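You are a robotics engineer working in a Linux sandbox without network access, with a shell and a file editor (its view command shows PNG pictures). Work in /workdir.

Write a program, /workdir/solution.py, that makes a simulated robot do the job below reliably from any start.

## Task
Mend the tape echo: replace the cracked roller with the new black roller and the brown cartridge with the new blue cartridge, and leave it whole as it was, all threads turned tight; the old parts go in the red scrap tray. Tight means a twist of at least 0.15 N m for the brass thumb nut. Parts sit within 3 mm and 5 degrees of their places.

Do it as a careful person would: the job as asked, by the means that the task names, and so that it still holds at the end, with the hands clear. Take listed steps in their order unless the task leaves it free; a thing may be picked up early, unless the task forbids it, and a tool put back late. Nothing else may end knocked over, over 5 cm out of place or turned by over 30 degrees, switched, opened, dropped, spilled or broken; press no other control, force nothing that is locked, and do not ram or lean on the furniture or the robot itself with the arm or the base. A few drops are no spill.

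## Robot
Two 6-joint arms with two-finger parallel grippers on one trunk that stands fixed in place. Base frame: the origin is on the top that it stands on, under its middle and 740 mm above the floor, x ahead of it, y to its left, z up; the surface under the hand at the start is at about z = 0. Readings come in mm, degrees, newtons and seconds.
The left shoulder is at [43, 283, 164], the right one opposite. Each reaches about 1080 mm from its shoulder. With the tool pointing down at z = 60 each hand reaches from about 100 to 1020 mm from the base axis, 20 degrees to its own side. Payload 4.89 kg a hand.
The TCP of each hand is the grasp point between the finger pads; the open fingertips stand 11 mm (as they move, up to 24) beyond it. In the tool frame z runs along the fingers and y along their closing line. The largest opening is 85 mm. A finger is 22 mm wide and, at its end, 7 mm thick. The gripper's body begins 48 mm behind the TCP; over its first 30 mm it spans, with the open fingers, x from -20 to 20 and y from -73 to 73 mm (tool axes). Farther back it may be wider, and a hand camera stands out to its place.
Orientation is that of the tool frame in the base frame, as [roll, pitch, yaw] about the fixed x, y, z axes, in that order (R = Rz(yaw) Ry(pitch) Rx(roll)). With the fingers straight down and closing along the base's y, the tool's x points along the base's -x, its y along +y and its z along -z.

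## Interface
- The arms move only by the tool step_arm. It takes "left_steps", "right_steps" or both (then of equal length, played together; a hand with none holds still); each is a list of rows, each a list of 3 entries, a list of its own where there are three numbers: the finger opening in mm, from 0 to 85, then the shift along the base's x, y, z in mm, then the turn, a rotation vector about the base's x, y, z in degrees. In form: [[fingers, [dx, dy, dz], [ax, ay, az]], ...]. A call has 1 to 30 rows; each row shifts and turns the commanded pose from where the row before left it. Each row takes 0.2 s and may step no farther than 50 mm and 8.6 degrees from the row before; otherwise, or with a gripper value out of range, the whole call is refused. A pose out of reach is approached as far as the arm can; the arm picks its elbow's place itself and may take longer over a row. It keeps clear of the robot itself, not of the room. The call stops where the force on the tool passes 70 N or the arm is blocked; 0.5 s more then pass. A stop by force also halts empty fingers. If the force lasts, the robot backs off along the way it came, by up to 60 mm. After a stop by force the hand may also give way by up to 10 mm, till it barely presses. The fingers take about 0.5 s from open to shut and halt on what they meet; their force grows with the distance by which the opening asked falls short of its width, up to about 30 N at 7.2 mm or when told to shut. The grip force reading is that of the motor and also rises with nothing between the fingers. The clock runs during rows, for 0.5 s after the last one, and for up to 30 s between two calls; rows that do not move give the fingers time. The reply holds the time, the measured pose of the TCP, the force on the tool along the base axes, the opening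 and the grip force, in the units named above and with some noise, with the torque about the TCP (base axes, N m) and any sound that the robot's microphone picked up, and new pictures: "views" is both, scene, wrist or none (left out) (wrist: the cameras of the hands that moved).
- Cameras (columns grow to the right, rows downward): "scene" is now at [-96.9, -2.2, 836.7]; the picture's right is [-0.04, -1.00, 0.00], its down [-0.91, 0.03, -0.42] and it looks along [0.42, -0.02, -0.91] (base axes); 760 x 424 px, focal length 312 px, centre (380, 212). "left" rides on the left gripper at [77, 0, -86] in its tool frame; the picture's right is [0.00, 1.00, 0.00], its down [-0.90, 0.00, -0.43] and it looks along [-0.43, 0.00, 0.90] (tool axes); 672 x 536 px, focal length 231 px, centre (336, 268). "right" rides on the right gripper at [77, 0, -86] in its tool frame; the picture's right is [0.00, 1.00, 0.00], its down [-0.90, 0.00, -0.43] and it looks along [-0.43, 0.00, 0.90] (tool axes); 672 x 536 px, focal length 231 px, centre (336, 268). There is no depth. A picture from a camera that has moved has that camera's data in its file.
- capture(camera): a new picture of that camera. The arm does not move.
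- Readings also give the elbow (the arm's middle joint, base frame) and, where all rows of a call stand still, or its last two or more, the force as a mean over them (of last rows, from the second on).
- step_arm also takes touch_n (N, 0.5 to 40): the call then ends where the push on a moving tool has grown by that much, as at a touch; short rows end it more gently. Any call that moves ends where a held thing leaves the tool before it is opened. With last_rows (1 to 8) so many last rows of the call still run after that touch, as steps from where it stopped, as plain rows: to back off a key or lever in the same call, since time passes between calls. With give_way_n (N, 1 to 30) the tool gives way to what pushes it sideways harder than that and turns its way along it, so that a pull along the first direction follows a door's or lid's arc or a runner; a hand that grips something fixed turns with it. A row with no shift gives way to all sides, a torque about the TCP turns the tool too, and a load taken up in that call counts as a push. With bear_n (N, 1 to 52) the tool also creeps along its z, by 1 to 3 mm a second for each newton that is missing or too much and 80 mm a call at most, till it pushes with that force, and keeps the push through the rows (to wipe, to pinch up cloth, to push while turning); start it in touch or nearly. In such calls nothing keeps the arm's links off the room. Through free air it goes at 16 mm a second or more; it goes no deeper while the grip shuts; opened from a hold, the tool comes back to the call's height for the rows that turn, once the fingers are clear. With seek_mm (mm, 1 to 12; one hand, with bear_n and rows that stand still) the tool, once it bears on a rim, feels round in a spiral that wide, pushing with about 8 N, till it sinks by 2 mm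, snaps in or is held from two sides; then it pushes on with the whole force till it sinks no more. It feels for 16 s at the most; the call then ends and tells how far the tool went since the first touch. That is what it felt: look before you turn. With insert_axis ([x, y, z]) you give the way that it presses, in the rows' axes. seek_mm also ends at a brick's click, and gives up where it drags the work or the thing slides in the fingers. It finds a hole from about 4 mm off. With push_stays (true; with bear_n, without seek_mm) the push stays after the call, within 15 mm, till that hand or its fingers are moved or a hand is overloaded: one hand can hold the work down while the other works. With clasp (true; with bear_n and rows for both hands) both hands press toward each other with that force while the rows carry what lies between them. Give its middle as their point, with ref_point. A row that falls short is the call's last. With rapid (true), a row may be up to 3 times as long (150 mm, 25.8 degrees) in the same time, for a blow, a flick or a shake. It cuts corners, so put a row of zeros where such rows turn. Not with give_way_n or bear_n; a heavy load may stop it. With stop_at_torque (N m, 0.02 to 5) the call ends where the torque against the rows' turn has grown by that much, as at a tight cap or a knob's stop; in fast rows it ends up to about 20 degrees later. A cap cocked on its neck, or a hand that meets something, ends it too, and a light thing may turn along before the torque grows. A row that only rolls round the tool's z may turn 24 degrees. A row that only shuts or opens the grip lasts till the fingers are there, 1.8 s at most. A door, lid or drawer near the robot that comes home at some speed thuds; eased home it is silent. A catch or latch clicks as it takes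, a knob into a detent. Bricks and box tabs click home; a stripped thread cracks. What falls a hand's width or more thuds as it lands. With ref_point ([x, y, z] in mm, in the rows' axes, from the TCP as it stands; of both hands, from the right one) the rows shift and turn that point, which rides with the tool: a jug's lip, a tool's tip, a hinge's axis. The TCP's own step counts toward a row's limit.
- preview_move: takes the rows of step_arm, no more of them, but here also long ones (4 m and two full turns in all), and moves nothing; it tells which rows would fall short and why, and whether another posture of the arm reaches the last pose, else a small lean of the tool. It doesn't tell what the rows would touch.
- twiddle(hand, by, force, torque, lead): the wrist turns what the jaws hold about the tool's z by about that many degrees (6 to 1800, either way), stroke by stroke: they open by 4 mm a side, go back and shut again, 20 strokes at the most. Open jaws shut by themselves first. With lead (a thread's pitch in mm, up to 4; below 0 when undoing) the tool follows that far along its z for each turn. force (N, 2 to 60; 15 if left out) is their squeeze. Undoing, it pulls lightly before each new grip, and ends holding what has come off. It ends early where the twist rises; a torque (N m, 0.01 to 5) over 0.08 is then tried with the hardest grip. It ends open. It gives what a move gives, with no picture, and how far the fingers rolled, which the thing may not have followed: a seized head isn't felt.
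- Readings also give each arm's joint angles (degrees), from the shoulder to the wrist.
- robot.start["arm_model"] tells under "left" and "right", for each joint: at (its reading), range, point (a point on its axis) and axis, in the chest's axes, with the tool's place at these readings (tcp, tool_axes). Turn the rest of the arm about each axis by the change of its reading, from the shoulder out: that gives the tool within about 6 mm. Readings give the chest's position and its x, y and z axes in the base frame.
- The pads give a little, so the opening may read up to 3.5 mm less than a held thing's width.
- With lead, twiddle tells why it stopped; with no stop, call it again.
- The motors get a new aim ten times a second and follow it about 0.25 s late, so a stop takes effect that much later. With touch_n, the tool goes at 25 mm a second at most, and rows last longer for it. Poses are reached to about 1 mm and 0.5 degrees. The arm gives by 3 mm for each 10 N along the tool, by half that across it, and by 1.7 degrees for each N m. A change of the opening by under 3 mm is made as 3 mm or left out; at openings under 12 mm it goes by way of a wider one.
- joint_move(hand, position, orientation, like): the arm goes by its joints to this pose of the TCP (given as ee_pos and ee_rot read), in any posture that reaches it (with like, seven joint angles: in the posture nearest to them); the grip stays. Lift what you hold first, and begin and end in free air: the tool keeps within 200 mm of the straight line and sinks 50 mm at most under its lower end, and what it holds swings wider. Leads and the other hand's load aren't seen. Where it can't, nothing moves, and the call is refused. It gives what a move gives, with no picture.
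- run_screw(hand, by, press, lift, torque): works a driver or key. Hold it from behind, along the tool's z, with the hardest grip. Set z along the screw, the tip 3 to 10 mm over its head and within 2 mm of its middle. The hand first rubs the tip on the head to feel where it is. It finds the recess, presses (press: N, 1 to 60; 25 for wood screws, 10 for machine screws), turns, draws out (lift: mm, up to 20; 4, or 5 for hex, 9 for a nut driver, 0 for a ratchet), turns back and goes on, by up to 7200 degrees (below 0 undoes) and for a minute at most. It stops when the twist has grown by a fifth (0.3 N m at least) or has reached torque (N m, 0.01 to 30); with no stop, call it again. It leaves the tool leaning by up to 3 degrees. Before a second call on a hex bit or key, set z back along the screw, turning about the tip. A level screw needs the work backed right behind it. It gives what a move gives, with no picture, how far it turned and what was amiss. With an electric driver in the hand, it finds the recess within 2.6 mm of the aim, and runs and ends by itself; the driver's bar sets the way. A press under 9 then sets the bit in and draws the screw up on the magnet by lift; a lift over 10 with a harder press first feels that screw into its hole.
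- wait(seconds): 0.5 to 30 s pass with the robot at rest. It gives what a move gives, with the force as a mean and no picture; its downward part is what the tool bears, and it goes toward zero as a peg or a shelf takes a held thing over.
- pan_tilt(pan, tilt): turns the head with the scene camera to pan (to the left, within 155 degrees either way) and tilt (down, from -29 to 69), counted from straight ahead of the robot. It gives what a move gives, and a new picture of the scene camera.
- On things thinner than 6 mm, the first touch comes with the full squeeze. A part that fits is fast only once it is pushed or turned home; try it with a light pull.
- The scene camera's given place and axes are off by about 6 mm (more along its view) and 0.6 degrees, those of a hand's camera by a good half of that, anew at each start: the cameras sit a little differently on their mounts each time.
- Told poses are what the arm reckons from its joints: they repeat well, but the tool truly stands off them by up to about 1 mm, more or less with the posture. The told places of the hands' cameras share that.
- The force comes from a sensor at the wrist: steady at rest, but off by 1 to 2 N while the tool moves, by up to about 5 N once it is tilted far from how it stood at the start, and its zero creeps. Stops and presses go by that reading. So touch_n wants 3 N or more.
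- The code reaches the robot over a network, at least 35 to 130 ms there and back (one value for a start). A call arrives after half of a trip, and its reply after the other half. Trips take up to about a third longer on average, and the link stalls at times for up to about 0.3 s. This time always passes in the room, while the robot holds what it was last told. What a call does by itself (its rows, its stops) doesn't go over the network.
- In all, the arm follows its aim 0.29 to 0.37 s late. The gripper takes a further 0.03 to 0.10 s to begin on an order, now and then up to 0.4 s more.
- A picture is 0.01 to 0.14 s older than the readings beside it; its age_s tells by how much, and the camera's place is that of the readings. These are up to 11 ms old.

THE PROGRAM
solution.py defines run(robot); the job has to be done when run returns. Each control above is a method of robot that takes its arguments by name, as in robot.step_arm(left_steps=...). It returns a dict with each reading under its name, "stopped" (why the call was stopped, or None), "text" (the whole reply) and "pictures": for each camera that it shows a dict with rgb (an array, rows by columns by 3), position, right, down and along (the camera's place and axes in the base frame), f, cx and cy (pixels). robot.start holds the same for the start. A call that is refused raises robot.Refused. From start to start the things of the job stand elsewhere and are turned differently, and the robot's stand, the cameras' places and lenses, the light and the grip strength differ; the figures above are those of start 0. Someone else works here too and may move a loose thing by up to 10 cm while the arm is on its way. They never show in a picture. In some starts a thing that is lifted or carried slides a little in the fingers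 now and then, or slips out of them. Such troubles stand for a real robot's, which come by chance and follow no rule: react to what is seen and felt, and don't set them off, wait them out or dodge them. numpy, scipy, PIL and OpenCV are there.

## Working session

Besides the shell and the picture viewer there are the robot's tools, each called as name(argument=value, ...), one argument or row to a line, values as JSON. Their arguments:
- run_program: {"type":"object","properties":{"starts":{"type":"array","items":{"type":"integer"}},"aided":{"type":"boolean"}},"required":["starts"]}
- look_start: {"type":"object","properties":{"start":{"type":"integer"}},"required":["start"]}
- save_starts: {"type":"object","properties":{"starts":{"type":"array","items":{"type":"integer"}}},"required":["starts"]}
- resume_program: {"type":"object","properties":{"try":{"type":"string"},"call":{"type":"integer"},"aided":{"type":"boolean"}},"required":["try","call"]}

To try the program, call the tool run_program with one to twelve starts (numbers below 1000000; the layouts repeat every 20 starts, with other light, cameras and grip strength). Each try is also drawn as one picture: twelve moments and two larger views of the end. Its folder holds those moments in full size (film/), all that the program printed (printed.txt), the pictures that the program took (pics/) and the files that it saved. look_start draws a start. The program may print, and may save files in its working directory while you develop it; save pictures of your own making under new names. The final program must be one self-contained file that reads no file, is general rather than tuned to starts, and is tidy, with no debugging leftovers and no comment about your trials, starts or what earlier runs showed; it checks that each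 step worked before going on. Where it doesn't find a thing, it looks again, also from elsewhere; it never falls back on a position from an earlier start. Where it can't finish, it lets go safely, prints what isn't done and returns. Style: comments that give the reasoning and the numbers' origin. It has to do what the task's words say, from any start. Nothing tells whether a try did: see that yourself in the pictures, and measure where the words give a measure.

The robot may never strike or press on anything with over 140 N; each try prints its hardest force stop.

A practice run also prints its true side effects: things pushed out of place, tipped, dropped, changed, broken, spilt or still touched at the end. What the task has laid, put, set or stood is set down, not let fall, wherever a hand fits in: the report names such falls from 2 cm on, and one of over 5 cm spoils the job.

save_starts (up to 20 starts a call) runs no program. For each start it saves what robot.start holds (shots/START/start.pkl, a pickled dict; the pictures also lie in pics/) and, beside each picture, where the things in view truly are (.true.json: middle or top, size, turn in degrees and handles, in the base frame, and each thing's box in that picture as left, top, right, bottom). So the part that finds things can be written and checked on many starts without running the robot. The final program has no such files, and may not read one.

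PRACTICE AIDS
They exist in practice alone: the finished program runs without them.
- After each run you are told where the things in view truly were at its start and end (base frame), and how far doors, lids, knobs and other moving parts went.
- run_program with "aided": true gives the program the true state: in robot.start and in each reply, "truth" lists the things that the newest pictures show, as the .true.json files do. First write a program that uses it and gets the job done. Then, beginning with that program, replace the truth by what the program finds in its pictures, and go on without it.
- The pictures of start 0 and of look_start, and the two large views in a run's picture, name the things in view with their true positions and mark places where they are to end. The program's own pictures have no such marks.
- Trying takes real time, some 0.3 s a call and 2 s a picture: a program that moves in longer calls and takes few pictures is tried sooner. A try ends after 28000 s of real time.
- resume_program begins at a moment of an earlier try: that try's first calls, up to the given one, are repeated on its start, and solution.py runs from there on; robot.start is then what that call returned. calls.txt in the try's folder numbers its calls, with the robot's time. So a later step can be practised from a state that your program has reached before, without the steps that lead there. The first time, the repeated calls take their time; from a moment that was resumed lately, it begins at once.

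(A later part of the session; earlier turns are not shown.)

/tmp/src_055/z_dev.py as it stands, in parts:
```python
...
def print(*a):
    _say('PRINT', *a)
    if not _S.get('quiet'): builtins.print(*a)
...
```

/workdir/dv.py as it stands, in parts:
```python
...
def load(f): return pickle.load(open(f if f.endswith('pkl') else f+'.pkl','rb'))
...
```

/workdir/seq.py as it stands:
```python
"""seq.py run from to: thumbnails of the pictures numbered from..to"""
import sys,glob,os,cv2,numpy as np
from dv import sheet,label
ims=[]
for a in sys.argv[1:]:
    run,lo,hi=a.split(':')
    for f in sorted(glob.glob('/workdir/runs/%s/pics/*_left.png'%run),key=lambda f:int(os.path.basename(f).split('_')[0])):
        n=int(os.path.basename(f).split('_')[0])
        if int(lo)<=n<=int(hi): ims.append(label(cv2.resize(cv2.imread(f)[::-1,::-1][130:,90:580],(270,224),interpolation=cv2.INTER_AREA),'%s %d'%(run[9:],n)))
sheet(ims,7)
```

run_program(
  starts=[70002,70105,70208,70310,70411,70515,70619,70707,70812,70904,71006,71109],
)

```text
start 70002: the program ran to its end; ended at 1265 s after 745 calls; force stops 0; side effects: none; picture: runs/055_start70002/film.png
truly, at the start (base frame, mm): green tape echo middle [253.0, 31.0, 65.0], turned -100.0 degrees; new black roller middle [367.0, 203.0, 13.0], turned 81.0 degrees; blue cartridge middle [453.0, 232.0, 18.0], turned -48.0 degrees; cream head cover middle [281.0, 27.0, 107.0], turned -100.0 degrees; brass thumb nut middle [295.0, 111.0, 122.0], turned -100.0 degrees; brass thumb nut middle [266.0, -57.0, 122.0], turned -100.0 degrees; scrap tray top [435.0, -223.0, 4.0], turned -95.0 degrees; tape echo leaflet middle [631.0, 32.0, 133.0], turned -90.0 degrees; red scrap tray middle [435.0, -223.0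, 13.0], turned -95.0 degrees; spares board middle [403.0, 280.0, 4.0], turned -93.0 degrees; green t-shirt middle [616.0, -347.0, 34.0], its own corners (two of the hem, then the upper outer ends) [[547.0, -347.0, 2.0], [604.0, -347.0, 1.0], [644.0, -441.0, 1.0], [557.0, -265.0, 5.0]], the middle of its top edge [707.0, -353.0, 2.0], 21% lying open; napkin middle [632.0, 412.0, 18.0], its own corners [[656.0, 521.0, 1.0], [612.0, 439.0, 2.0], [596.0, 280.0, 1.0], [684.0, 389.0, 1.0]], 26% lying open
truly, at the end (base frame, mm): green tape echo middle [253.0, 31.0, 65.0], turned -100.0 degrees; cream head cover middle [280.0, 27.0, 107.0], turned -100.0 degrees; brass thumb nut middle [295.0, 111.0, 122.0], turned -30.0 degrees; brass thumb nut middle [266.0, -57.0, 122.0], turned -55.0 degrees; cracked roller middle [408.0, -180.0, 11.0], turned -90.0 degrees; brown cartridge middle [440.0, -235.0, 14.0], turned 90.0 degrees; scrap tray top [435.0, -222.0, 4.0], turned -95.0 degrees
Trying again: stopped in row 13 (left hand): the held thing left the tool; the commanded pose is now the measured one.
Trying again: stopped in row 10 (left hand): the held thing left the tool; the commanded pose is now the measured one.
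The tape echo is mended, and the old parts are in the tray.

start 70105: the program ran to its end; ended at 1116 s after 710 calls; force stops 0; side effects: none; picture: runs/055_start70105/film.png
truly, at the start (base frame, mm): green tape echo middle [235.0, -68.0, 65.0], turned -98.0 degrees; new black roller middle [444.0, 103.0, 12.0], turned 172.0 degrees; blue cartridge middle [252.0, 256.0, 10.0], turned -20.0 degrees; cream head cover middle [263.0, -71.0, 107.0], turned -98.0 degrees; brass thumb nut middle [275.0, 13.0, 122.0], turned -98.0 degrees; brass thumb nut middle [252.0, -156.0, 122.0], turned -98.0 degrees; scrap tray top [362.0, -306.0, 4.0], turned -92.0 degrees; tape echo leaflet middle [633.0, -68.0, 133.0], turned -91.0 degrees; green t-shirt middle [616.0, -447.0, 34.0], its own corners (two of the hem, then the upper outer ends) [[547.0, -447.0, 2.0], [604.0, -447.0, 1.0], [645.0, -541.0, 1.0], [557.0, -365.0, 5.0]], the middle of its top edge [707.0, -452.0, 2.0], 21% lying open; spares board middle [432.0, 185.0, 4.0], turned -96.0 degrees; red scrap tray middle [362.0, -306.0, 13.0], turned -92.0 degrees; napkin middle [632.0, 312.0, 18.0], its own corners [[656.0, 421.0, 1.0], [612.0, 339.0, 2.0], [596.0, 180.0, 1.0], [684.0, 289.0, 1.0]], 26% lying open
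truly, at the end (base frame, mm): green tape echo middle [235.0, -68.0, 65.0], turned -98.0 degrees; cream head cover middle [263.0, -72.0, 107.0], turned -98.0 degrees; brass thumb nut middle [274.0, 13.0, 122.0], turned -38.0 degrees; brass thumb nut middle [251.0, -156.0, 122.0], turned -31.0 degrees; cracked roller middle [344.0, -268.0, 11.0], turned -75.0 degrees; brown cartridge middle [368.0, -332.0, 14.0], turned -90.0 degrees; scrap tray top [362.0, -306.0, 4.0], turned -92.0 degrees
Trying again: the fingers missed the brown cartridge.
Trying again: stopped in row 7 (left hand): the held thing left the tool; the commanded pose is now the measured one.
The tape echo is mended, and the old parts are in the tray.

start 70208: the program ran to its end; ended at 997 s after 629 calls; force stops 0; side effects: none; picture: runs/055_start70208/film.png
truly, at the start (base frame, mm): green tape echo middle [225.0, -59.0, 65.0], turned -98.0 degrees; new black roller middle [364.0, 161.0, 15.0], turned 144.0 degrees; blue cartridge middle [443.0, 242.0, 18.0], turned 14.0 degrees; cream head cover middle [252.0, -63.0, 107.0], turned -98.0 degrees; brass thumb nut middle [265.0, 21.0, 122.0], turned -98.0 degrees; brass thumb nut middle [240.0, -147.0, 122.0], turned -98.0 degrees; scrap tray top [400.0, -321.0, 4.0], turned -112.0 degrees; tape echo leaflet middle [631.0, -75.0, 133.0], turned -92.0 degrees; spares board middle [400.0, 180.0, 4.0], turned -90.0 degrees; red scrap tray middle [400.0, -321.0, 13.0], turned -112.0 degrees; napkin middle [632.0, 312.0, 18.0], its own corners [[656.0, 421.0, 1.0], [612.0, 339.0, 2.0], [596.0, 180.0, 1.0], [684.0, 289.0, 1.0]], 26% lying open; green t-shirt middle [616.0, -447.0, 34.0], its own corners (two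 of the hem, then the upper outer ends) [[547.0, -447.0, 2.0], [604.0, -447.0, 1.0], [645.0, -541.0, 1.0], [557.0, -365.0, 5.0]], the middle of its top edge [707.0, -452.0, 2.0], 21% lying open
truly, at the end (base frame, mm): green tape echo middle [225.0, -58.0, 65.0], turned -98.0 degrees; cream head cover middle [253.0, -62.0, 107.0], turned -98.0 degrees; brass thumb nut middle [265.0, 22.0, 122.0], turned -36.0 degrees; brass thumb nut middle [240.0, -147.0, 122.0], turned -50.0 degrees; cracked roller middle [392.0, -276.0, 11.0], turned -104.0 degrees; brown cartridge middle [399.0, -340.0, 14.0], turned -90.0 degrees; scrap tray top [400.0, -321.0, 4.0], turned -112.0 degrees
The tape echo is mended, and the old parts are in the tray.

start 70310: the program ran to its end; ended at 957 s after 596 calls; force stops 0; side effects: none; picture: runs/055_start70310/film.png
truly, at the start (base frame, mm): green tape echo middle [178.0, -78.0, 65.0], turned -82.0 degrees; new black roller middle [272.0, 168.0, 15.0], turned 73.0 degrees; blue cartridge middle [312.0, 245.0, 18.0], turned 133.0 degrees; cream head cover middle [206.0, -74.0, 107.0], turned -82.0 degrees; brass thumb nut middle [194.0, 10.0, 122.0], turned -82.0 degrees; brass thumb nut middle [217.0, -158.0, 122.0], turned -82.0 degrees; scrap tray top [326.0, -326.0, 4.0], turned -102.0 degrees; tape echo leaflet middle [530.0, -70.0, 133.0], turned -90.0 degrees; green t-shirt middle [516.0, -447.0, 34.0], its own corners (two of the hem, then the upper outer ends) [[447.0, -447.0, 2.0], [504.0, -447.0, 1.0], [545.0, -541.0, 1.0], [457.0, -365.0, 5.0]], the middle of its top edge [607.0, -452.0, 2.0], 21% lying open; red scrap tray middle [326.0, -326.0, 13.0], turned -102.0 degrees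; napkin middle [532.0, 312.0, 18.0], its own corners [[556.0, 421.0, 1.0], [512.0, 339.0, 2.0], [496.0, 180.0, 1.0], [584.0, 289.0, 1.0]], 26% lying open; spares board middle [296.0, 183.0, 4.0], turned -81.0 degrees
truly, at the end (base frame, mm): green tape echo middle [178.0, -78.0, 65.0], turned -82.0 degrees; cream head cover middle [206.0, -74.0, 107.0], turned -82.0 degrees; brass thumb nut middle [194.0, 10.0, 122.0], turned 21.0 degrees; brass thumb nut middle [217.0, -158.0, 122.0], turned 65.0 degrees; cracked roller middle [312.0, -284.0, 11.0], turned -74.0 degrees; brown cartridge middle [312.0, -348.0, 14.0], turned -90.0 degrees; scrap tray top [326.0, -326.0, 4.0], turned -102.0 degrees
The tape echo is mended, and the old parts are in the tray.

start 70411: the program ran to its end; ended at 953 s after 626 calls; force stops 0; side effects: none; picture: runs/055_start70411/film.png
truly, at the start (base frame, mm): green tape echo middle [178.0, 37.0, 65.0], turned -78.0 degrees; new black roller middle [355.0, 310.0, 15.0], turned -171.0 degrees; blue cartridge middle [260.0, 340.0, 18.0], turned 73.0 degrees; cream head cover middle [205.0, 43.0, 107.0], turned -78.0 degrees; brass thumb nut middle [188.0, 126.0, 122.0], turned -78.0 degrees; brass thumb nut middle [223.0, -40.0, 122.0], turned -78.0 degrees; scrap tray top [294.0, -219.0, 4.0], turned -96.0 degrees; green t-shirt middle [516.0, -347.0, 34.0], its own corners (two of the hem, then the upper outer ends) [[447.0, -347.0, 2.0], [504.0, -347.0, 1.0], [544.0, -441.0, 1.0], [457.0, -265.0, 5.0]], the middle of its top edge [607.0, -353.0, 2.0], 21% lying open; tape echo leaflet middle [530.0, 0.0, 133.0], turned -88.0 degrees; napkin middle [532.0, 412.0, 18.0], its own corners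 [[556.0, 521.0, 1.0], [512.0, 439.0, 2.0], [496.0, 280.0, 1.0], [584.0, 389.0, 1.0]], 26% lying open; spares board middle [309.0, 290.0, 4.0], turned -86.0 degrees
truly, at the end (base frame, mm): green tape echo middle [178.0, 37.0, 65.0], turned -78.0 degrees; cream head cover middle [206.0, 43.0, 107.0], turned -78.0 degrees; brass thumb nut middle [187.0, 126.0, 122.0], turned 22.0 degrees; brass thumb nut middle [223.0, -40.0, 122.0], turned 68.0 degrees; cracked roller middle [264.0, -180.0, 11.0], turned -75.0 degrees; brown cartridge middle [287.0, -243.0, 14.0], turned -75.0 degrees; scrap tray top [294.0, -219.0, 4.0], turned -96.0 degrees; tape echo leaflet middle [530.0, 0.0, 133.0], turned -88.0 degrees
The tape echo is mended, and the old parts are in the tray.

start 70515: the program ran to its end; ended at 967 s after 602 calls; force stops 0; side effects: none; picture: runs/055_start70515/film.png
truly, at the start (base frame, mm): green tape echo middle [235.0, -26.0, 65.0], turned -101.0 degrees; new black roller middle [368.0, 160.0, 15.0], turned -45.0 degrees; blue cartridge middle [343.0, 253.0, 18.0], turned -54.0 degrees; cream head cover middle [262.0, -31.0, 107.0], turned -101.0 degrees; brass thumb nut middle [278.0, 53.0, 122.0], turned -101.0 degrees; brass thumb nut middle [247.0, -115.0, 122.0], turned -101.0 degrees; scrap tray top [347.0, -279.0, 4.0], turned -103.0 degrees; tape echo leaflet middle [580.0, -20.0, 133.0], turned -90.0 degrees; spares board middle [377.0, 226.0, 4.0], turned -90.0 degrees; napkin middle [582.0, 362.0, 18.0], its own corners [[606.0, 471.0, 1.0], [562.0, 389.0, 2.0], [546.0, 230.0, 1.0], [634.0, 339.0, 1.0]], 26% lying open; green t-shirt middle [566.0, -397.0, 34.0], its own corners (two of the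 hem, then the upper outer ends) [[497.0, -397.0, 2.0], [554.0, -397.0, 1.0], [595.0, -491.0, 1.0], [507.0, -315.0, 5.0]], the middle of its top edge [657.0, -402.0, 2.0], 21% lying open; red scrap tray middle [347.0, -279.0, 13.0], turned -103.0 degrees
truly, at the end (base frame, mm): green tape echo middle [235.0, -26.0, 65.0], turned -101.0 degrees; cream head cover middle [263.0, -32.0, 107.0], turned -100.0 degrees; brass thumb nut middle [278.0, 53.0, 122.0], turned -12.0 degrees; brass thumb nut middle [247.0, -115.0, 122.0], turned -31.0 degrees; cracked roller middle [327.0, -236.0, 11.0], turned -119.0 degrees; brown cartridge middle [344.0, -300.0, 14.0], turned -90.0 degrees; scrap tray top [347.0, -279.0, 4.0], turned -103.0 degrees
The tape echo is mended, and the old parts are in the tray.

start 70619: the program ran to its end; ended at 938 s after 613 calls; force stops 0; side effects: none; picture: runs/055_start70619/film.png
truly, at the start (base frame, mm): green tape echo middle [242.0, -67.0, 65.0], turned -91.0 degrees; new black roller middle [418.0, 112.0, 15.0], turned -5.0 degrees; blue cartridge middle [388.0, 222.0, 18.0], turned 86.0 degrees; cream head cover middle [270.0, -67.0, 107.0], turned -91.0 degrees; brass thumb nut middle [272.0, 18.0, 122.0], turned -91.0 degrees; brass thumb nut middle [269.0, -152.0, 122.0], turned -91.0 degrees; scrap tray top [391.0, -314.0, 4.0], turned -81.0 degrees; green t-shirt middle [616.0, -447.0, 34.0], its own corners (two of the hem, then the upper outer ends) [[547.0, -447.0, 2.0], [604.0, -447.0, 1.0], [644.0, -541.0, 1.0], [557.0, -365.0, 5.0]], the middle of its top edge [707.0, -453.0, 2.0], 21% lying open; tape echo leaflet middle [630.0, -70.0, 133.0], turned -90.0 degrees; spares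 board middle [413.0, 178.0, 4.0], turned -77.0 degrees; red scrap tray middle [391.0, -314.0, 13.0], turned -81.0 degrees; napkin middle [632.0, 312.0, 18.0], its own corners [[656.0, 421.0, 1.0], [612.0, 339.0, 2.0], [596.0, 180.0, 1.0], [684.0, 289.0, 1.0]], 26% lying open
truly, at the end (base frame, mm): green tape echo middle [242.0, -67.0, 65.0], turned -91.0 degrees; cream head cover middle [270.0, -68.0, 107.0], turned -91.0 degrees; brass thumb nut middle [271.0, 18.0, 122.0], turned -46.0 degrees; brass thumb nut middle [269.0, -152.0, 122.0], turned -47.0 degrees; cracked roller middle [353.0, -284.0, 11.0], turned -74.0 degrees; brown cartridge middle [384.0, -332.0, 14.0], turned -90.0 degrees; scrap tray top [391.0, -314.0, 4.0], turned -81.0 degrees
The tape echo is mended, and the old parts are in the tray.

start 70707: the program ran to its end; ended at 1005 s after 650 calls; force stops 0; side effects: none; picture: runs/055_start70707/film.png
truly, at the start (base frame, mm): green tape echo middle [266.0, -68.0, 65.0], turned -95.0 degrees; new black roller middle [366.0, 185.0, 15.0], turned -91.0 degrees; blue cartridge middle [422.0, 255.0, 18.0], turned -59.0 degrees; cream head cover middle [294.0, -70.0, 107.0], turned -95.0 degrees; brass thumb nut middle [302.0, 14.0, 122.0], turned -95.0 degrees; brass thumb nut middle [287.0, -155.0, 122.0], turned -95.0 degrees; scrap tray top [400.0, -330.0, 4.0], turned -79.0 degrees; green t-shirt middle [616.0, -447.0, 34.0], its own corners (two of the hem, then the upper outer ends) [[547.0, -447.0, 2.0], [604.0, -447.0, 1.0], [645.0, -541.0, 1.0], [557.0, -365.0, 5.0]], the middle of its top edge [707.0, -452.0, 2.0], 21% lying open; tape echo leaflet middle [630.0, -77.0, 133.0], turned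 -90.0 degrees; red scrap tray middle [400.0, -330.0, 13.0], turned -79.0 degrees; spares board middle [415.0, 186.0, 4.0], turned -93.0 degrees
truly, at the end (base frame, mm): green tape echo middle [267.0, -66.0, 65.0], turned -95.0 degrees; cream head cover middle [295.0, -68.0, 107.0], turned -94.0 degrees; brass thumb nut middle [302.0, 16.0, 122.0], turned -48.0 degrees; brass thumb nut middle [288.0, -153.0, 122.0], turned -85.0 degrees; cracked roller middle [375.0, -291.0, 11.0], turned -126.0 degrees; brown cartridge middle [399.0, -349.0, 14.0], turned -90.0 degrees; scrap tray top [400.0, -327.0, 4.0], turned -80.0 degrees
Trying again: the cracked roller is not in the tray.
The tape echo is mended, and the old parts are in the tray.

start 70812: the program ran to its end; ended at 1113 s after 683 calls; force stops 0; side effects: none; picture: runs/055_start70812/film.png
truly, at the start (base frame, mm): green tape echo middle [189.0, 36.0, 65.0], turned -77.0 degrees; new black roller middle [215.0, 283.0, 15.0], turned 73.0 degrees; blue cartridge middle [243.0, 353.0, 16.0], turned 75.0 degrees; cream head cover middle [216.0, 42.0, 107.0], turned -77.0 degrees; brass thumb nut middle [197.0, 125.0, 122.0], turned -77.0 degrees; brass thumb nut middle [235.0, -41.0, 122.0], turned -77.0 degrees; scrap tray top [226.0, -229.0, 4.0], turned -108.0 degrees; tape echo leaflet middle [430.0, 30.0, 133.0], turned -90.0 degrees; green t-shirt middle [416.0, -347.0, 34.0], its own corners (two of the hem, then the upper outer ends) [[347.0, -347.0, 2.0], [404.0, -347.0, 1.0], [445.0, -441.0, 1.0], [357.0, -265.0, 5.0]], the middle of its top edge [507.0, -352.0, 2.0], 21% lying open; napkin middle [432.0, 412.0, 18.0], its own corners [[456.0, 521.0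, 1.0], [412.0, 439.0, 2.0], [396.0, 280.0, 1.0], [484.0, 389.0, 1.0]], 26% lying open
truly, at the end (base frame, mm): green tape echo middle [189.0, 36.0, 65.0], turned -77.0 degrees; cream head cover middle [216.0, 42.0, 107.0], turned -77.0 degrees; brass thumb nut middle [197.0, 125.0, 122.0], turned -48.0 degrees; brass thumb nut middle [235.0, -41.0, 122.0], turned 3.0 degrees; cracked roller middle [225.0, -189.0, 11.0], turned -90.0 degrees; brown cartridge middle [209.0, -244.0, 14.0], turned -105.0 degrees; scrap tray top [226.0, -229.0, 4.0], turned -108.0 degrees; tape echo leaflet middle [430.0, 30.0, 133.0], turned -90.0 degrees
The tape echo is mended, and the old parts are in the tray.

start 70904: the program ran to its end; ended at 994 s after 626 calls; force stops 0; side effects: none; picture: runs/055_start70904/film.png
truly, at the start (base frame, mm): green tape echo middle [208.0, -31.0, 65.0], turned -79.0 degrees; new black roller middle [331.0, 163.0, 15.0], turned -176.0 degrees; blue cartridge middle [332.0, 313.0, 17.0], turned -102.0 degrees; cream head cover middle [235.0, -26.0, 107.0], turned -79.0 degrees; brass thumb nut middle [219.0, 58.0, 122.0], turned -79.0 degrees; brass thumb nut middle [251.0, -109.0, 122.0], turned -79.0 degrees; scrap tray top [331.0, -275.0, 4.0], turned -90.0 degrees; tape echo leaflet middle [580.0, -20.0, 133.0], turned -90.0 degrees; green t-shirt middle [566.0, -397.0, 34.0], its own corners (two of the hem, then the upper outer ends) [[497.0, -397.0, 2.0], [554.0, -397.0, 1.0], [594.0, -491.0, 1.0], [507.0, -315.0, 5.0]], the middle of its top edge [657.0, -403.0, 2.0], 21% lying open; red scrap tray middle [331.0, -275.0, 13.0], turned -90.0 degrees; spares board middle [345.0, 232.0, 4.0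], turned -87.0 degrees
truly, at the end (base frame, mm): green tape echo middle [207.0, -31.0, 65.0], turned -79.0 degrees; cream head cover middle [235.0, -26.0, 107.0], turned -79.0 degrees; brass thumb nut middle [219.0, 58.0, 122.0], turned 24.0 degrees; brass thumb nut middle [251.0, -109.0, 122.0], turned 69.0 degrees; cracked roller middle [296.0, -236.0, 11.0], turned -74.0 degrees; brown cartridge middle [328.0, -292.0, 14.0], turned -90.0 degrees; scrap tray top [331.0, -276.0, 4.0], turned -90.0 degrees
The tape echo is mended, and the old parts are in the tray.

start 71006: the program ran to its end; ended at 960 s after 626 calls; force stops 0; side effects: none; picture: runs/055_start71006/film.png
truly, at the start (base frame, mm): green tape echo middle [184.0, -76.0, 65.0], turned -97.0 degrees; new black roller middle [276.0, 169.0, 13.0], turned 20.0 degrees; blue cartridge middle [350.0, 256.0, 18.0], turned 15.0 degrees; cream head cover middle [212.0, -79.0, 107.0], turned -97.0 degrees; brass thumb nut middle [222.0, 5.0, 122.0], turned -97.0 degrees; brass thumb nut middle [202.0, -163.0, 122.0], turned -97.0 degrees; scrap tray top [307.0, -326.0, 4.0], turned -78.0 degrees; tape echo leaflet middle [533.0, -65.0, 133.0], turned -90.0 degrees; green t-shirt middle [516.0, -447.0, 34.0], its own corners (two of the hem, then the upper outer ends) [[447.0, -447.0, 2.0], [504.0, -447.0, 1.0], [544.0, -541.0, 1.0], [457.0, -365.0, 5.0]], the middle of its top edge [607.0, -453.0, 2.0], 21% lying open
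truly, at the end (base frame, mm): green tape echo middle [184.0, -76.0, 65.0], turned -97.0 degrees; cream head cover middle [212.0, -80.0, 107.0], turned -97.0 degrees; brass thumb nut middle [222.0, 5.0, 122.0], turned -51.0 degrees; brass thumb nut middle [202.0, -163.0, 122.0], turned -34.0 degrees; cracked roller middle [288.0, -292.0, 11.0], turned -74.0 degrees; brown cartridge middle [311.0, -349.0, 14.0], turned -75.0 degrees; scrap tray top [307.0, -326.0, 4.0], turned -78.0 degrees
The tape echo is mended, and the old parts are in the tray.

start 71109: the program ran to its end; ended at 899 s after 604 calls; force stops 0; side effects: none; picture: runs/055_start71109/film.png
truly, at the start (base frame, mm): green tape echo middle [242.0, -60.0, 65.0], turned -88.0 degrees; new black roller middle [408.0, 124.0, 15.0], turned -78.0 degrees; blue cartridge middle [393.0, 232.0, 18.0], turned 169.0 degrees; cream head cover middle [270.0, -59.0, 107.0], turned -88.0 degrees; brass thumb nut middle [267.0, 26.0, 122.0], turned -88.0 degrees; brass thumb nut middle [273.0, -144.0, 122.0], turned -88.0 degrees; scrap tray top [380.0, -319.0, 4.0], turned -105.0 degrees; red scrap tray middle [380.0, -319.0, 13.0], turned -105.0 degrees; tape echo leaflet middle [633.0, -78.0, 133.0], turned -91.0 degrees; green t-shirt middle [616.0, -447.0, 34.0], its own corners (two of the hem, then the upper outer ends) [[547.0, -447.0, 2.0], [604.0, -447.0, 1.0], [645.0, -541.0, 1.0], [557.0, -365.0, 5.0]], the middle of its top edge [707.0, -452.0, 2.0], 21% lying open; spares board middle [370.0, 178.0, 4.0], turned -96.0 degrees
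truly, at the end (base frame, mm): green tape echo middle [242.0, -60.0, 65.0], turned -88.0 degrees; cream head cover middle [270.0, -59.0, 107.0], turned -88.0 degrees; brass thumb nut middle [267.0, 26.0, 122.0], turned -38.0 degrees; brass thumb nut middle [273.0, -144.0, 122.0], turned 31.0 degrees; cracked roller middle [361.0, -344.0, 11.0], turned -80.0 degrees; brown cartridge middle [375.0, -292.0, 14.0], turned -15.0 degrees; scrap tray top [380.0, -319.0, 4.0], turned -105.0 degrees
The tape echo is mended, and the old parts are in the tray.
```

```bash
cd /workdir; python3 deck.py runs/055_*; cp v/a.png v/deck.png; cat raw.py; head -5 runs/055_start70707/calls.txt | cut -c1-200
```

```text
none 055_start70707
"""views from an unaided try's pictures"""
from dv import *
import json
class Raw:
    def __init__(s,run,full=True):
        s.f={int(os.path.basename(f).split('_')[0]):f for f in glob.glob('/workdir/runs/%s/pics/*_left.png'%run)}; s.ns=sorted(s.f)[1:]; s.mount=np.eye(4)
        b=s.b=Bench(); V=s.V=[s.view(n) for n in s.ns[:3]]; b.read_wood(V)
        if not full: return
        b.find_leaflet(V); b.find_echo(V)
        for p in (b.cover,*b.nuts): p.pose=b.seat(p)
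        s.found,b.echo,s.mount=b.fit_echo_and_mount([s.view(n) for n in s.ns[3:9]])
        for p in (b.cover,*b.nuts): p.pose=b.seat(p)
        V=s.V=[s.view(n) for n in s.ns[:3]]; b.find_leaflet(V); b.find_tray(V); b.find_board(V); b.map_table(V); s.clutter=b.clutter.copy(); b.clutter[:]=0
        for p in b.parts: p.pose=None
    def view(s,n,width=85):
        f=s.f[n]; v=View(dict(json.load(open(f[:-3]+'json')),rgb=cv2.imread(f)[...,::-1]),s.mount)
        c=shift(*CAMERA); c[:3,:3]=np.array([[0,1,0],unit(np.array([-.9025,0,-.4306])),unit(np.array([-.4306,0,.9025]))]).T
        v.tool=v.told@inv(c); v.blockers=[(v.tool,hand_shape(width))]; return v
1 1.5 s step_arm
2 2.8 s step_arm
3 9.7 s step_arm
4 13.4 s step_arm
5 13.5 s preview_move
```

View /workdir/v/deck.png

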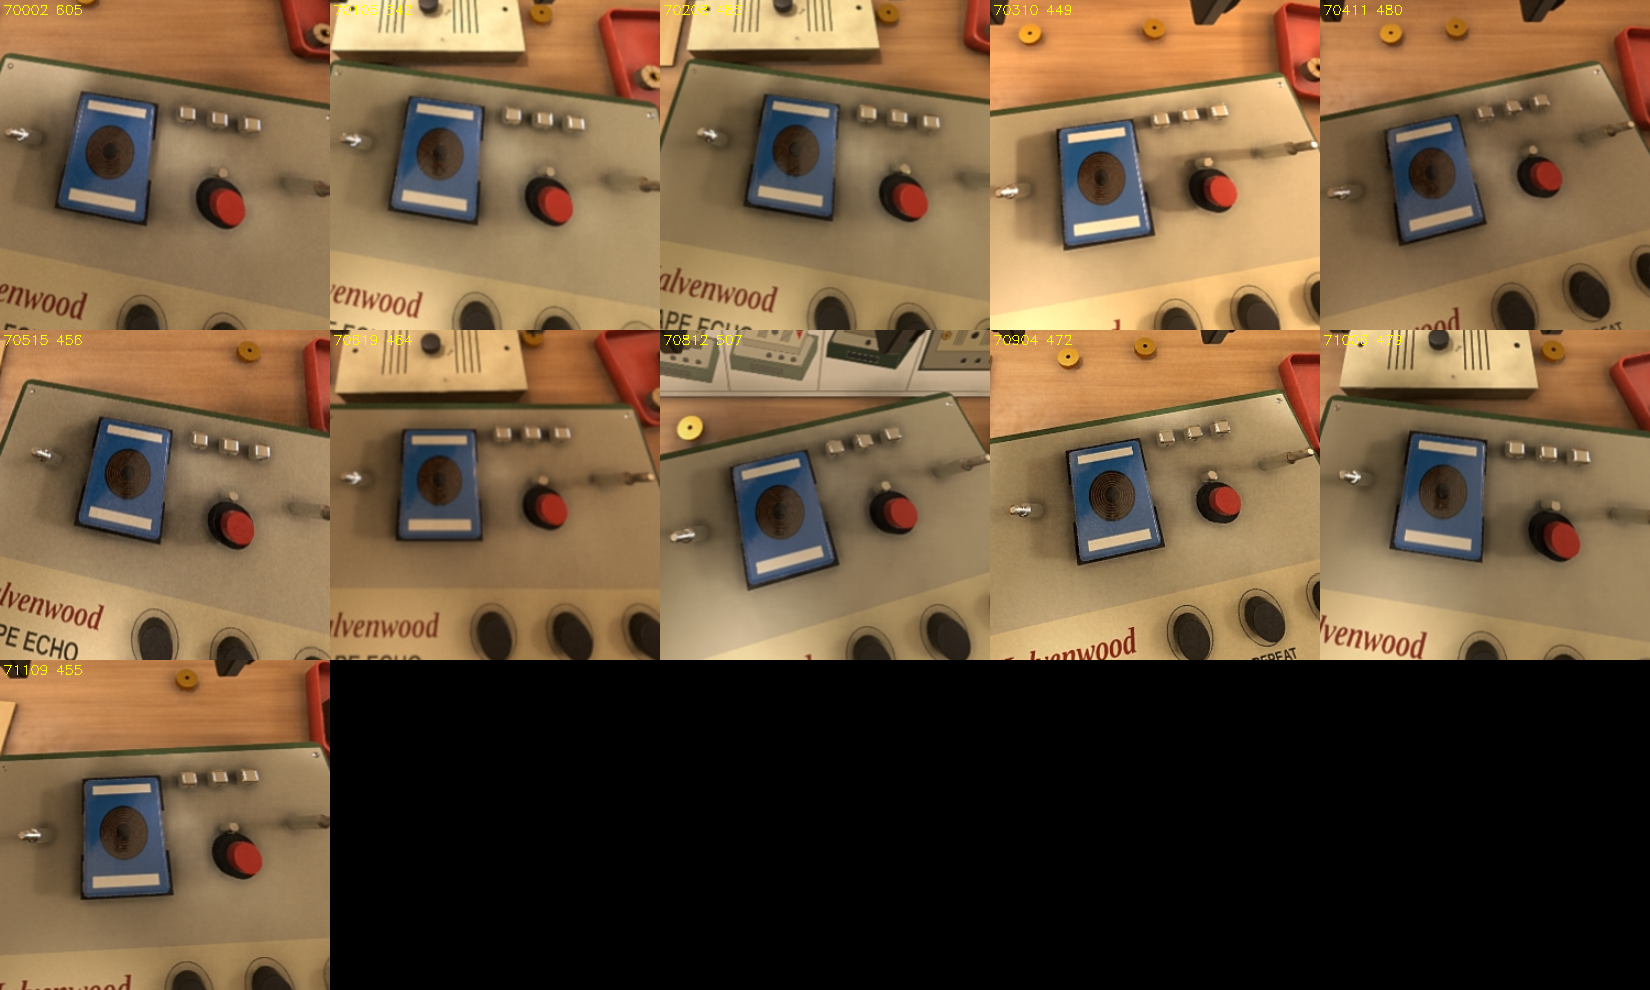

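```bash
cd /workdir; python3 seq.py 055_start70707:230:330 055_start70707:470:520
```

```text
(no output)
```

View /workdir/v/a.png

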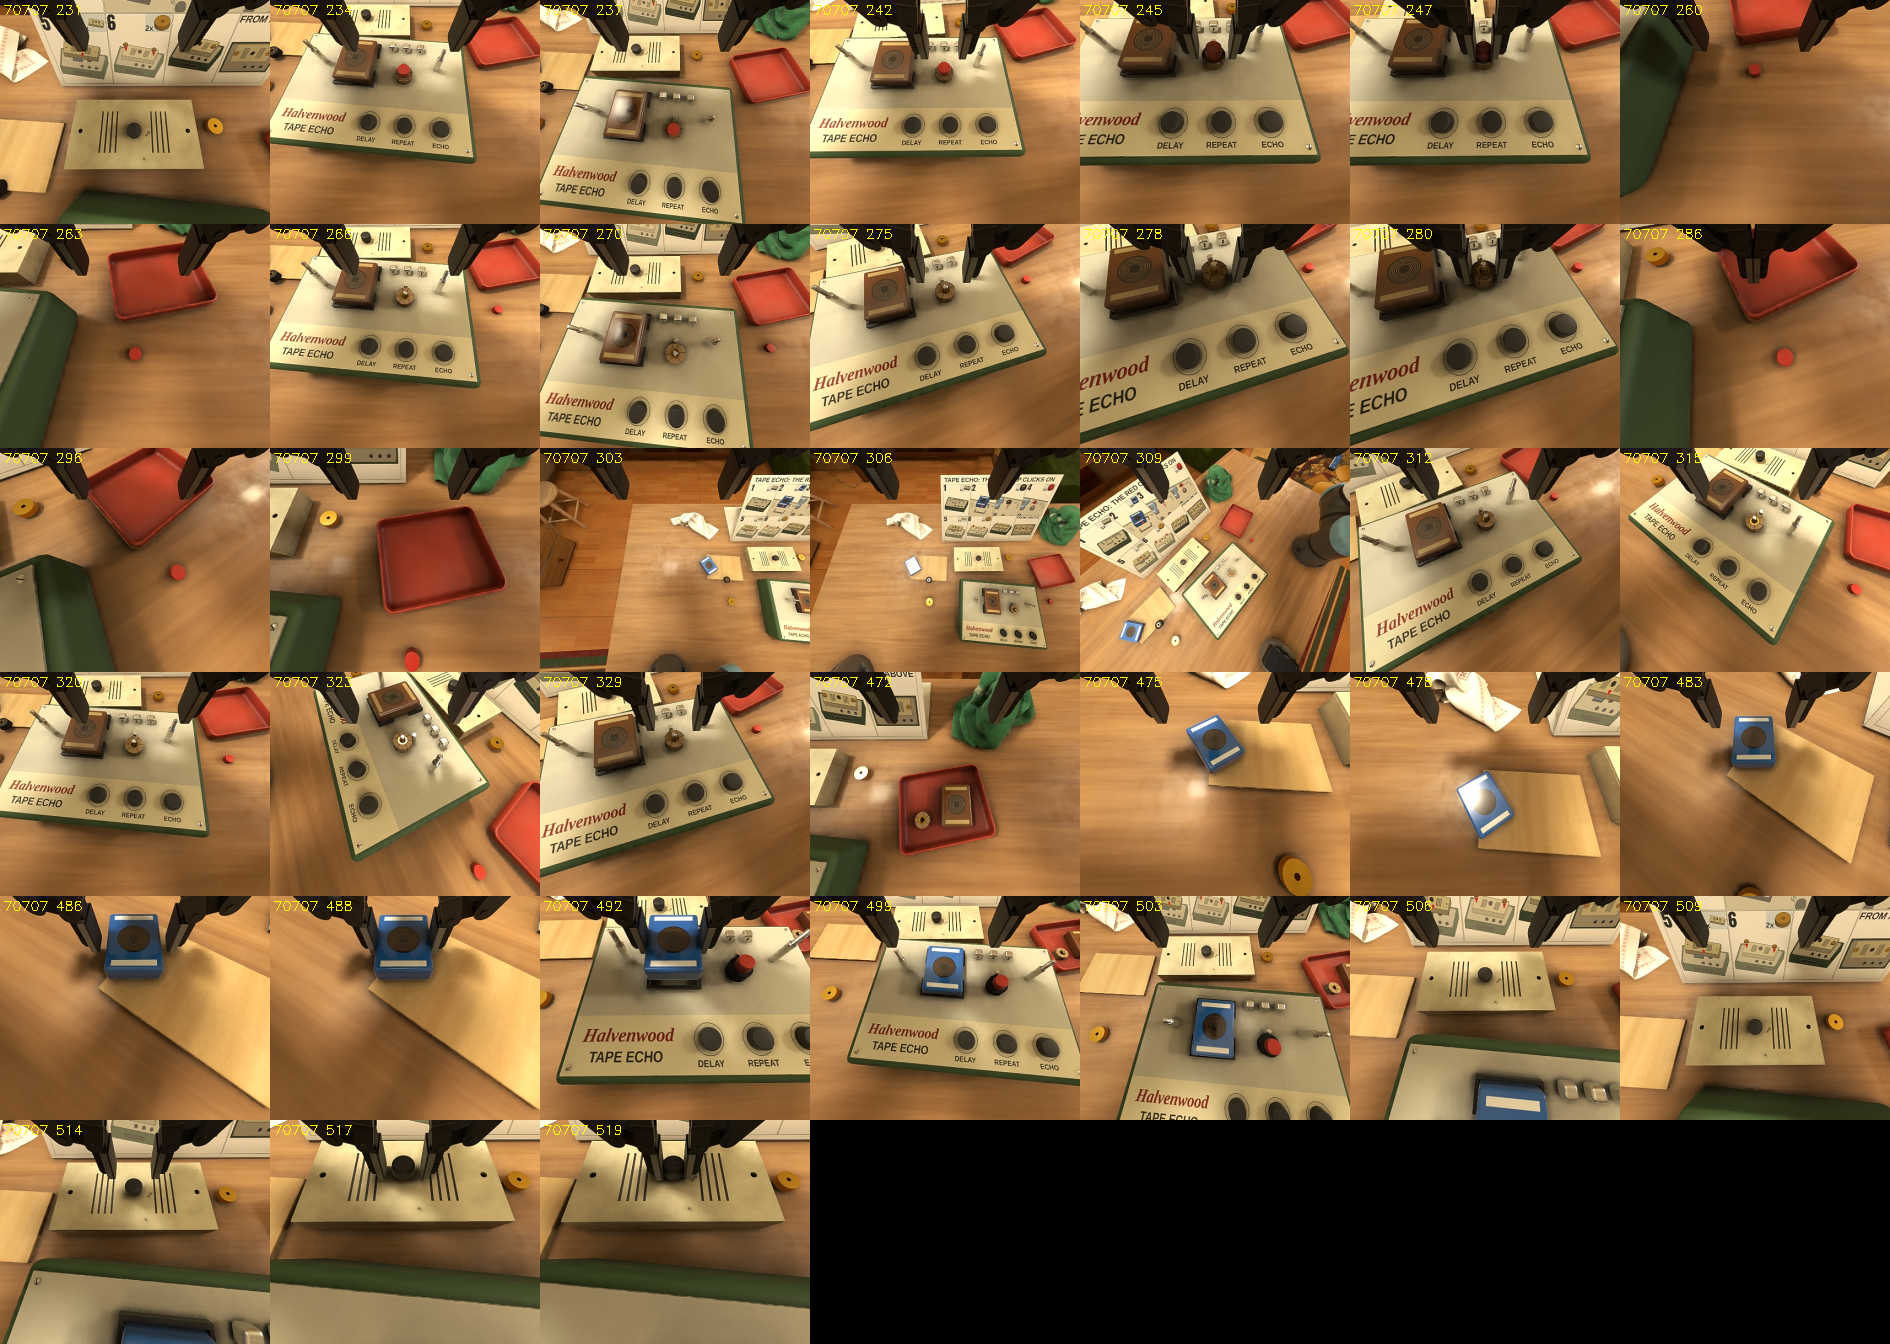

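```bash
cd /workdir; python3 seq.py 055_start70105:385:500
```

```text
(no output)
```

View /workdir/v/a.png

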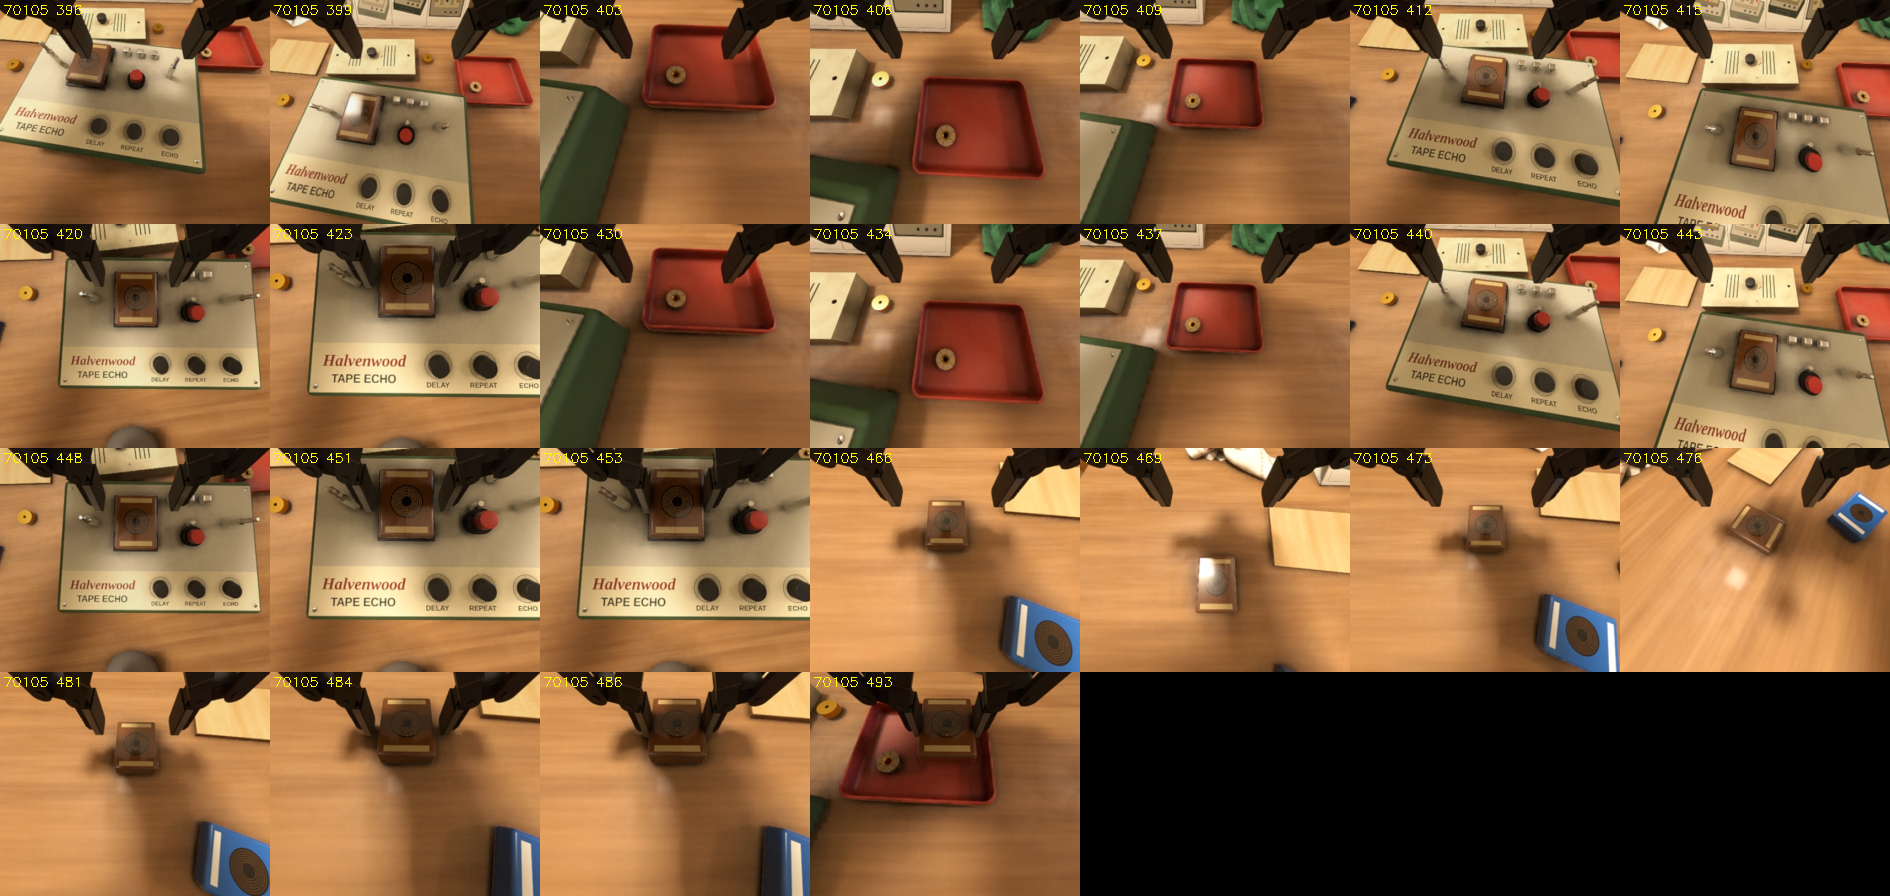

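```bash
cd /workdir; sed -n 421,466p runs/055_start70105/calls.txt | awk '{printf "%s %s %s | ", $1,$2,$4}'; echo; python3 - <<'E'
import json,glob
for n in (420,423,448,451,453,466):
    j=json.load(open('/workdir/runs/055_start70105/pics/%d_left.json'%n)); print(n,{k:j[k] for k in ('position','along')})
E
python3 seq.py 055_start70105:500:600
```

```text
421 642.9 capture | 422 643.2 preview_move | 423 644.8 step_arm | 424 644.9 capture | 425 673.6 preview_move | 426 675.2 step_arm | 427 675.3 capture | 428 675.5 preview_move | 429 678.3 step_arm | 430 678.4 capture | 431 679.0 preview_move | 432 679.1 preview_move | 433 679.2 preview_move | 434 682.0 step_arm | 435 682.1 capture | 436 683.3 step_arm | 437 685.7 step_arm | 438 685.8 capture | 439 687.5 step_arm | 440 687.6 capture | 441 689.3 step_arm | 442 689.5 preview_move | 443 689.7 preview_move | 444 689.9 preview_move | 445 696.7 step_arm | 446 699.7 step_arm | 447 699.8 capture | 448 700.0 preview_move | 449 702.0 step_arm | 450 703.2 step_arm | 451 705.2 step_arm | 452 706.8 step_arm | 453 708.4 step_arm | 454 708.6 preview_move | 455 710.2 step_arm | 456 710.3 capture | 457 710.5 preview_move | 458 712.1 step_arm | 459 712.2 capture | 460 712.7 preview_move | 461 714.5 step_arm | 462 714.6 capture | 463 716.8 preview_move | 464 721.2 step_arm | 465 721.3 capture | 466 721.5 preview_move | 
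420 {'position': [246.4, -37.4, 250.7], 'along': [0.0962, -0.0131, -0.9952]}
423 {'position': [232.8, -35.0, 213.1], 'along': [0.0962, -0.0128, -0.9952]}
448 {'position': [246.0, -37.2, 250.2], 'along': [0.0962, -0.0173, -0.9952]}
451 {'position': [232.0, -35.2, 213.0], 'along': [0.0965, -0.017, -0.9952]}
453 {'position': [232.1, -35.1, 213.3], 'along': [0.0966, -0.0173, -0.9951]}
466 {'position': [292.5, 347.1, 160.4], 'along': [0.428, 0.0034, -0.9038]}
```

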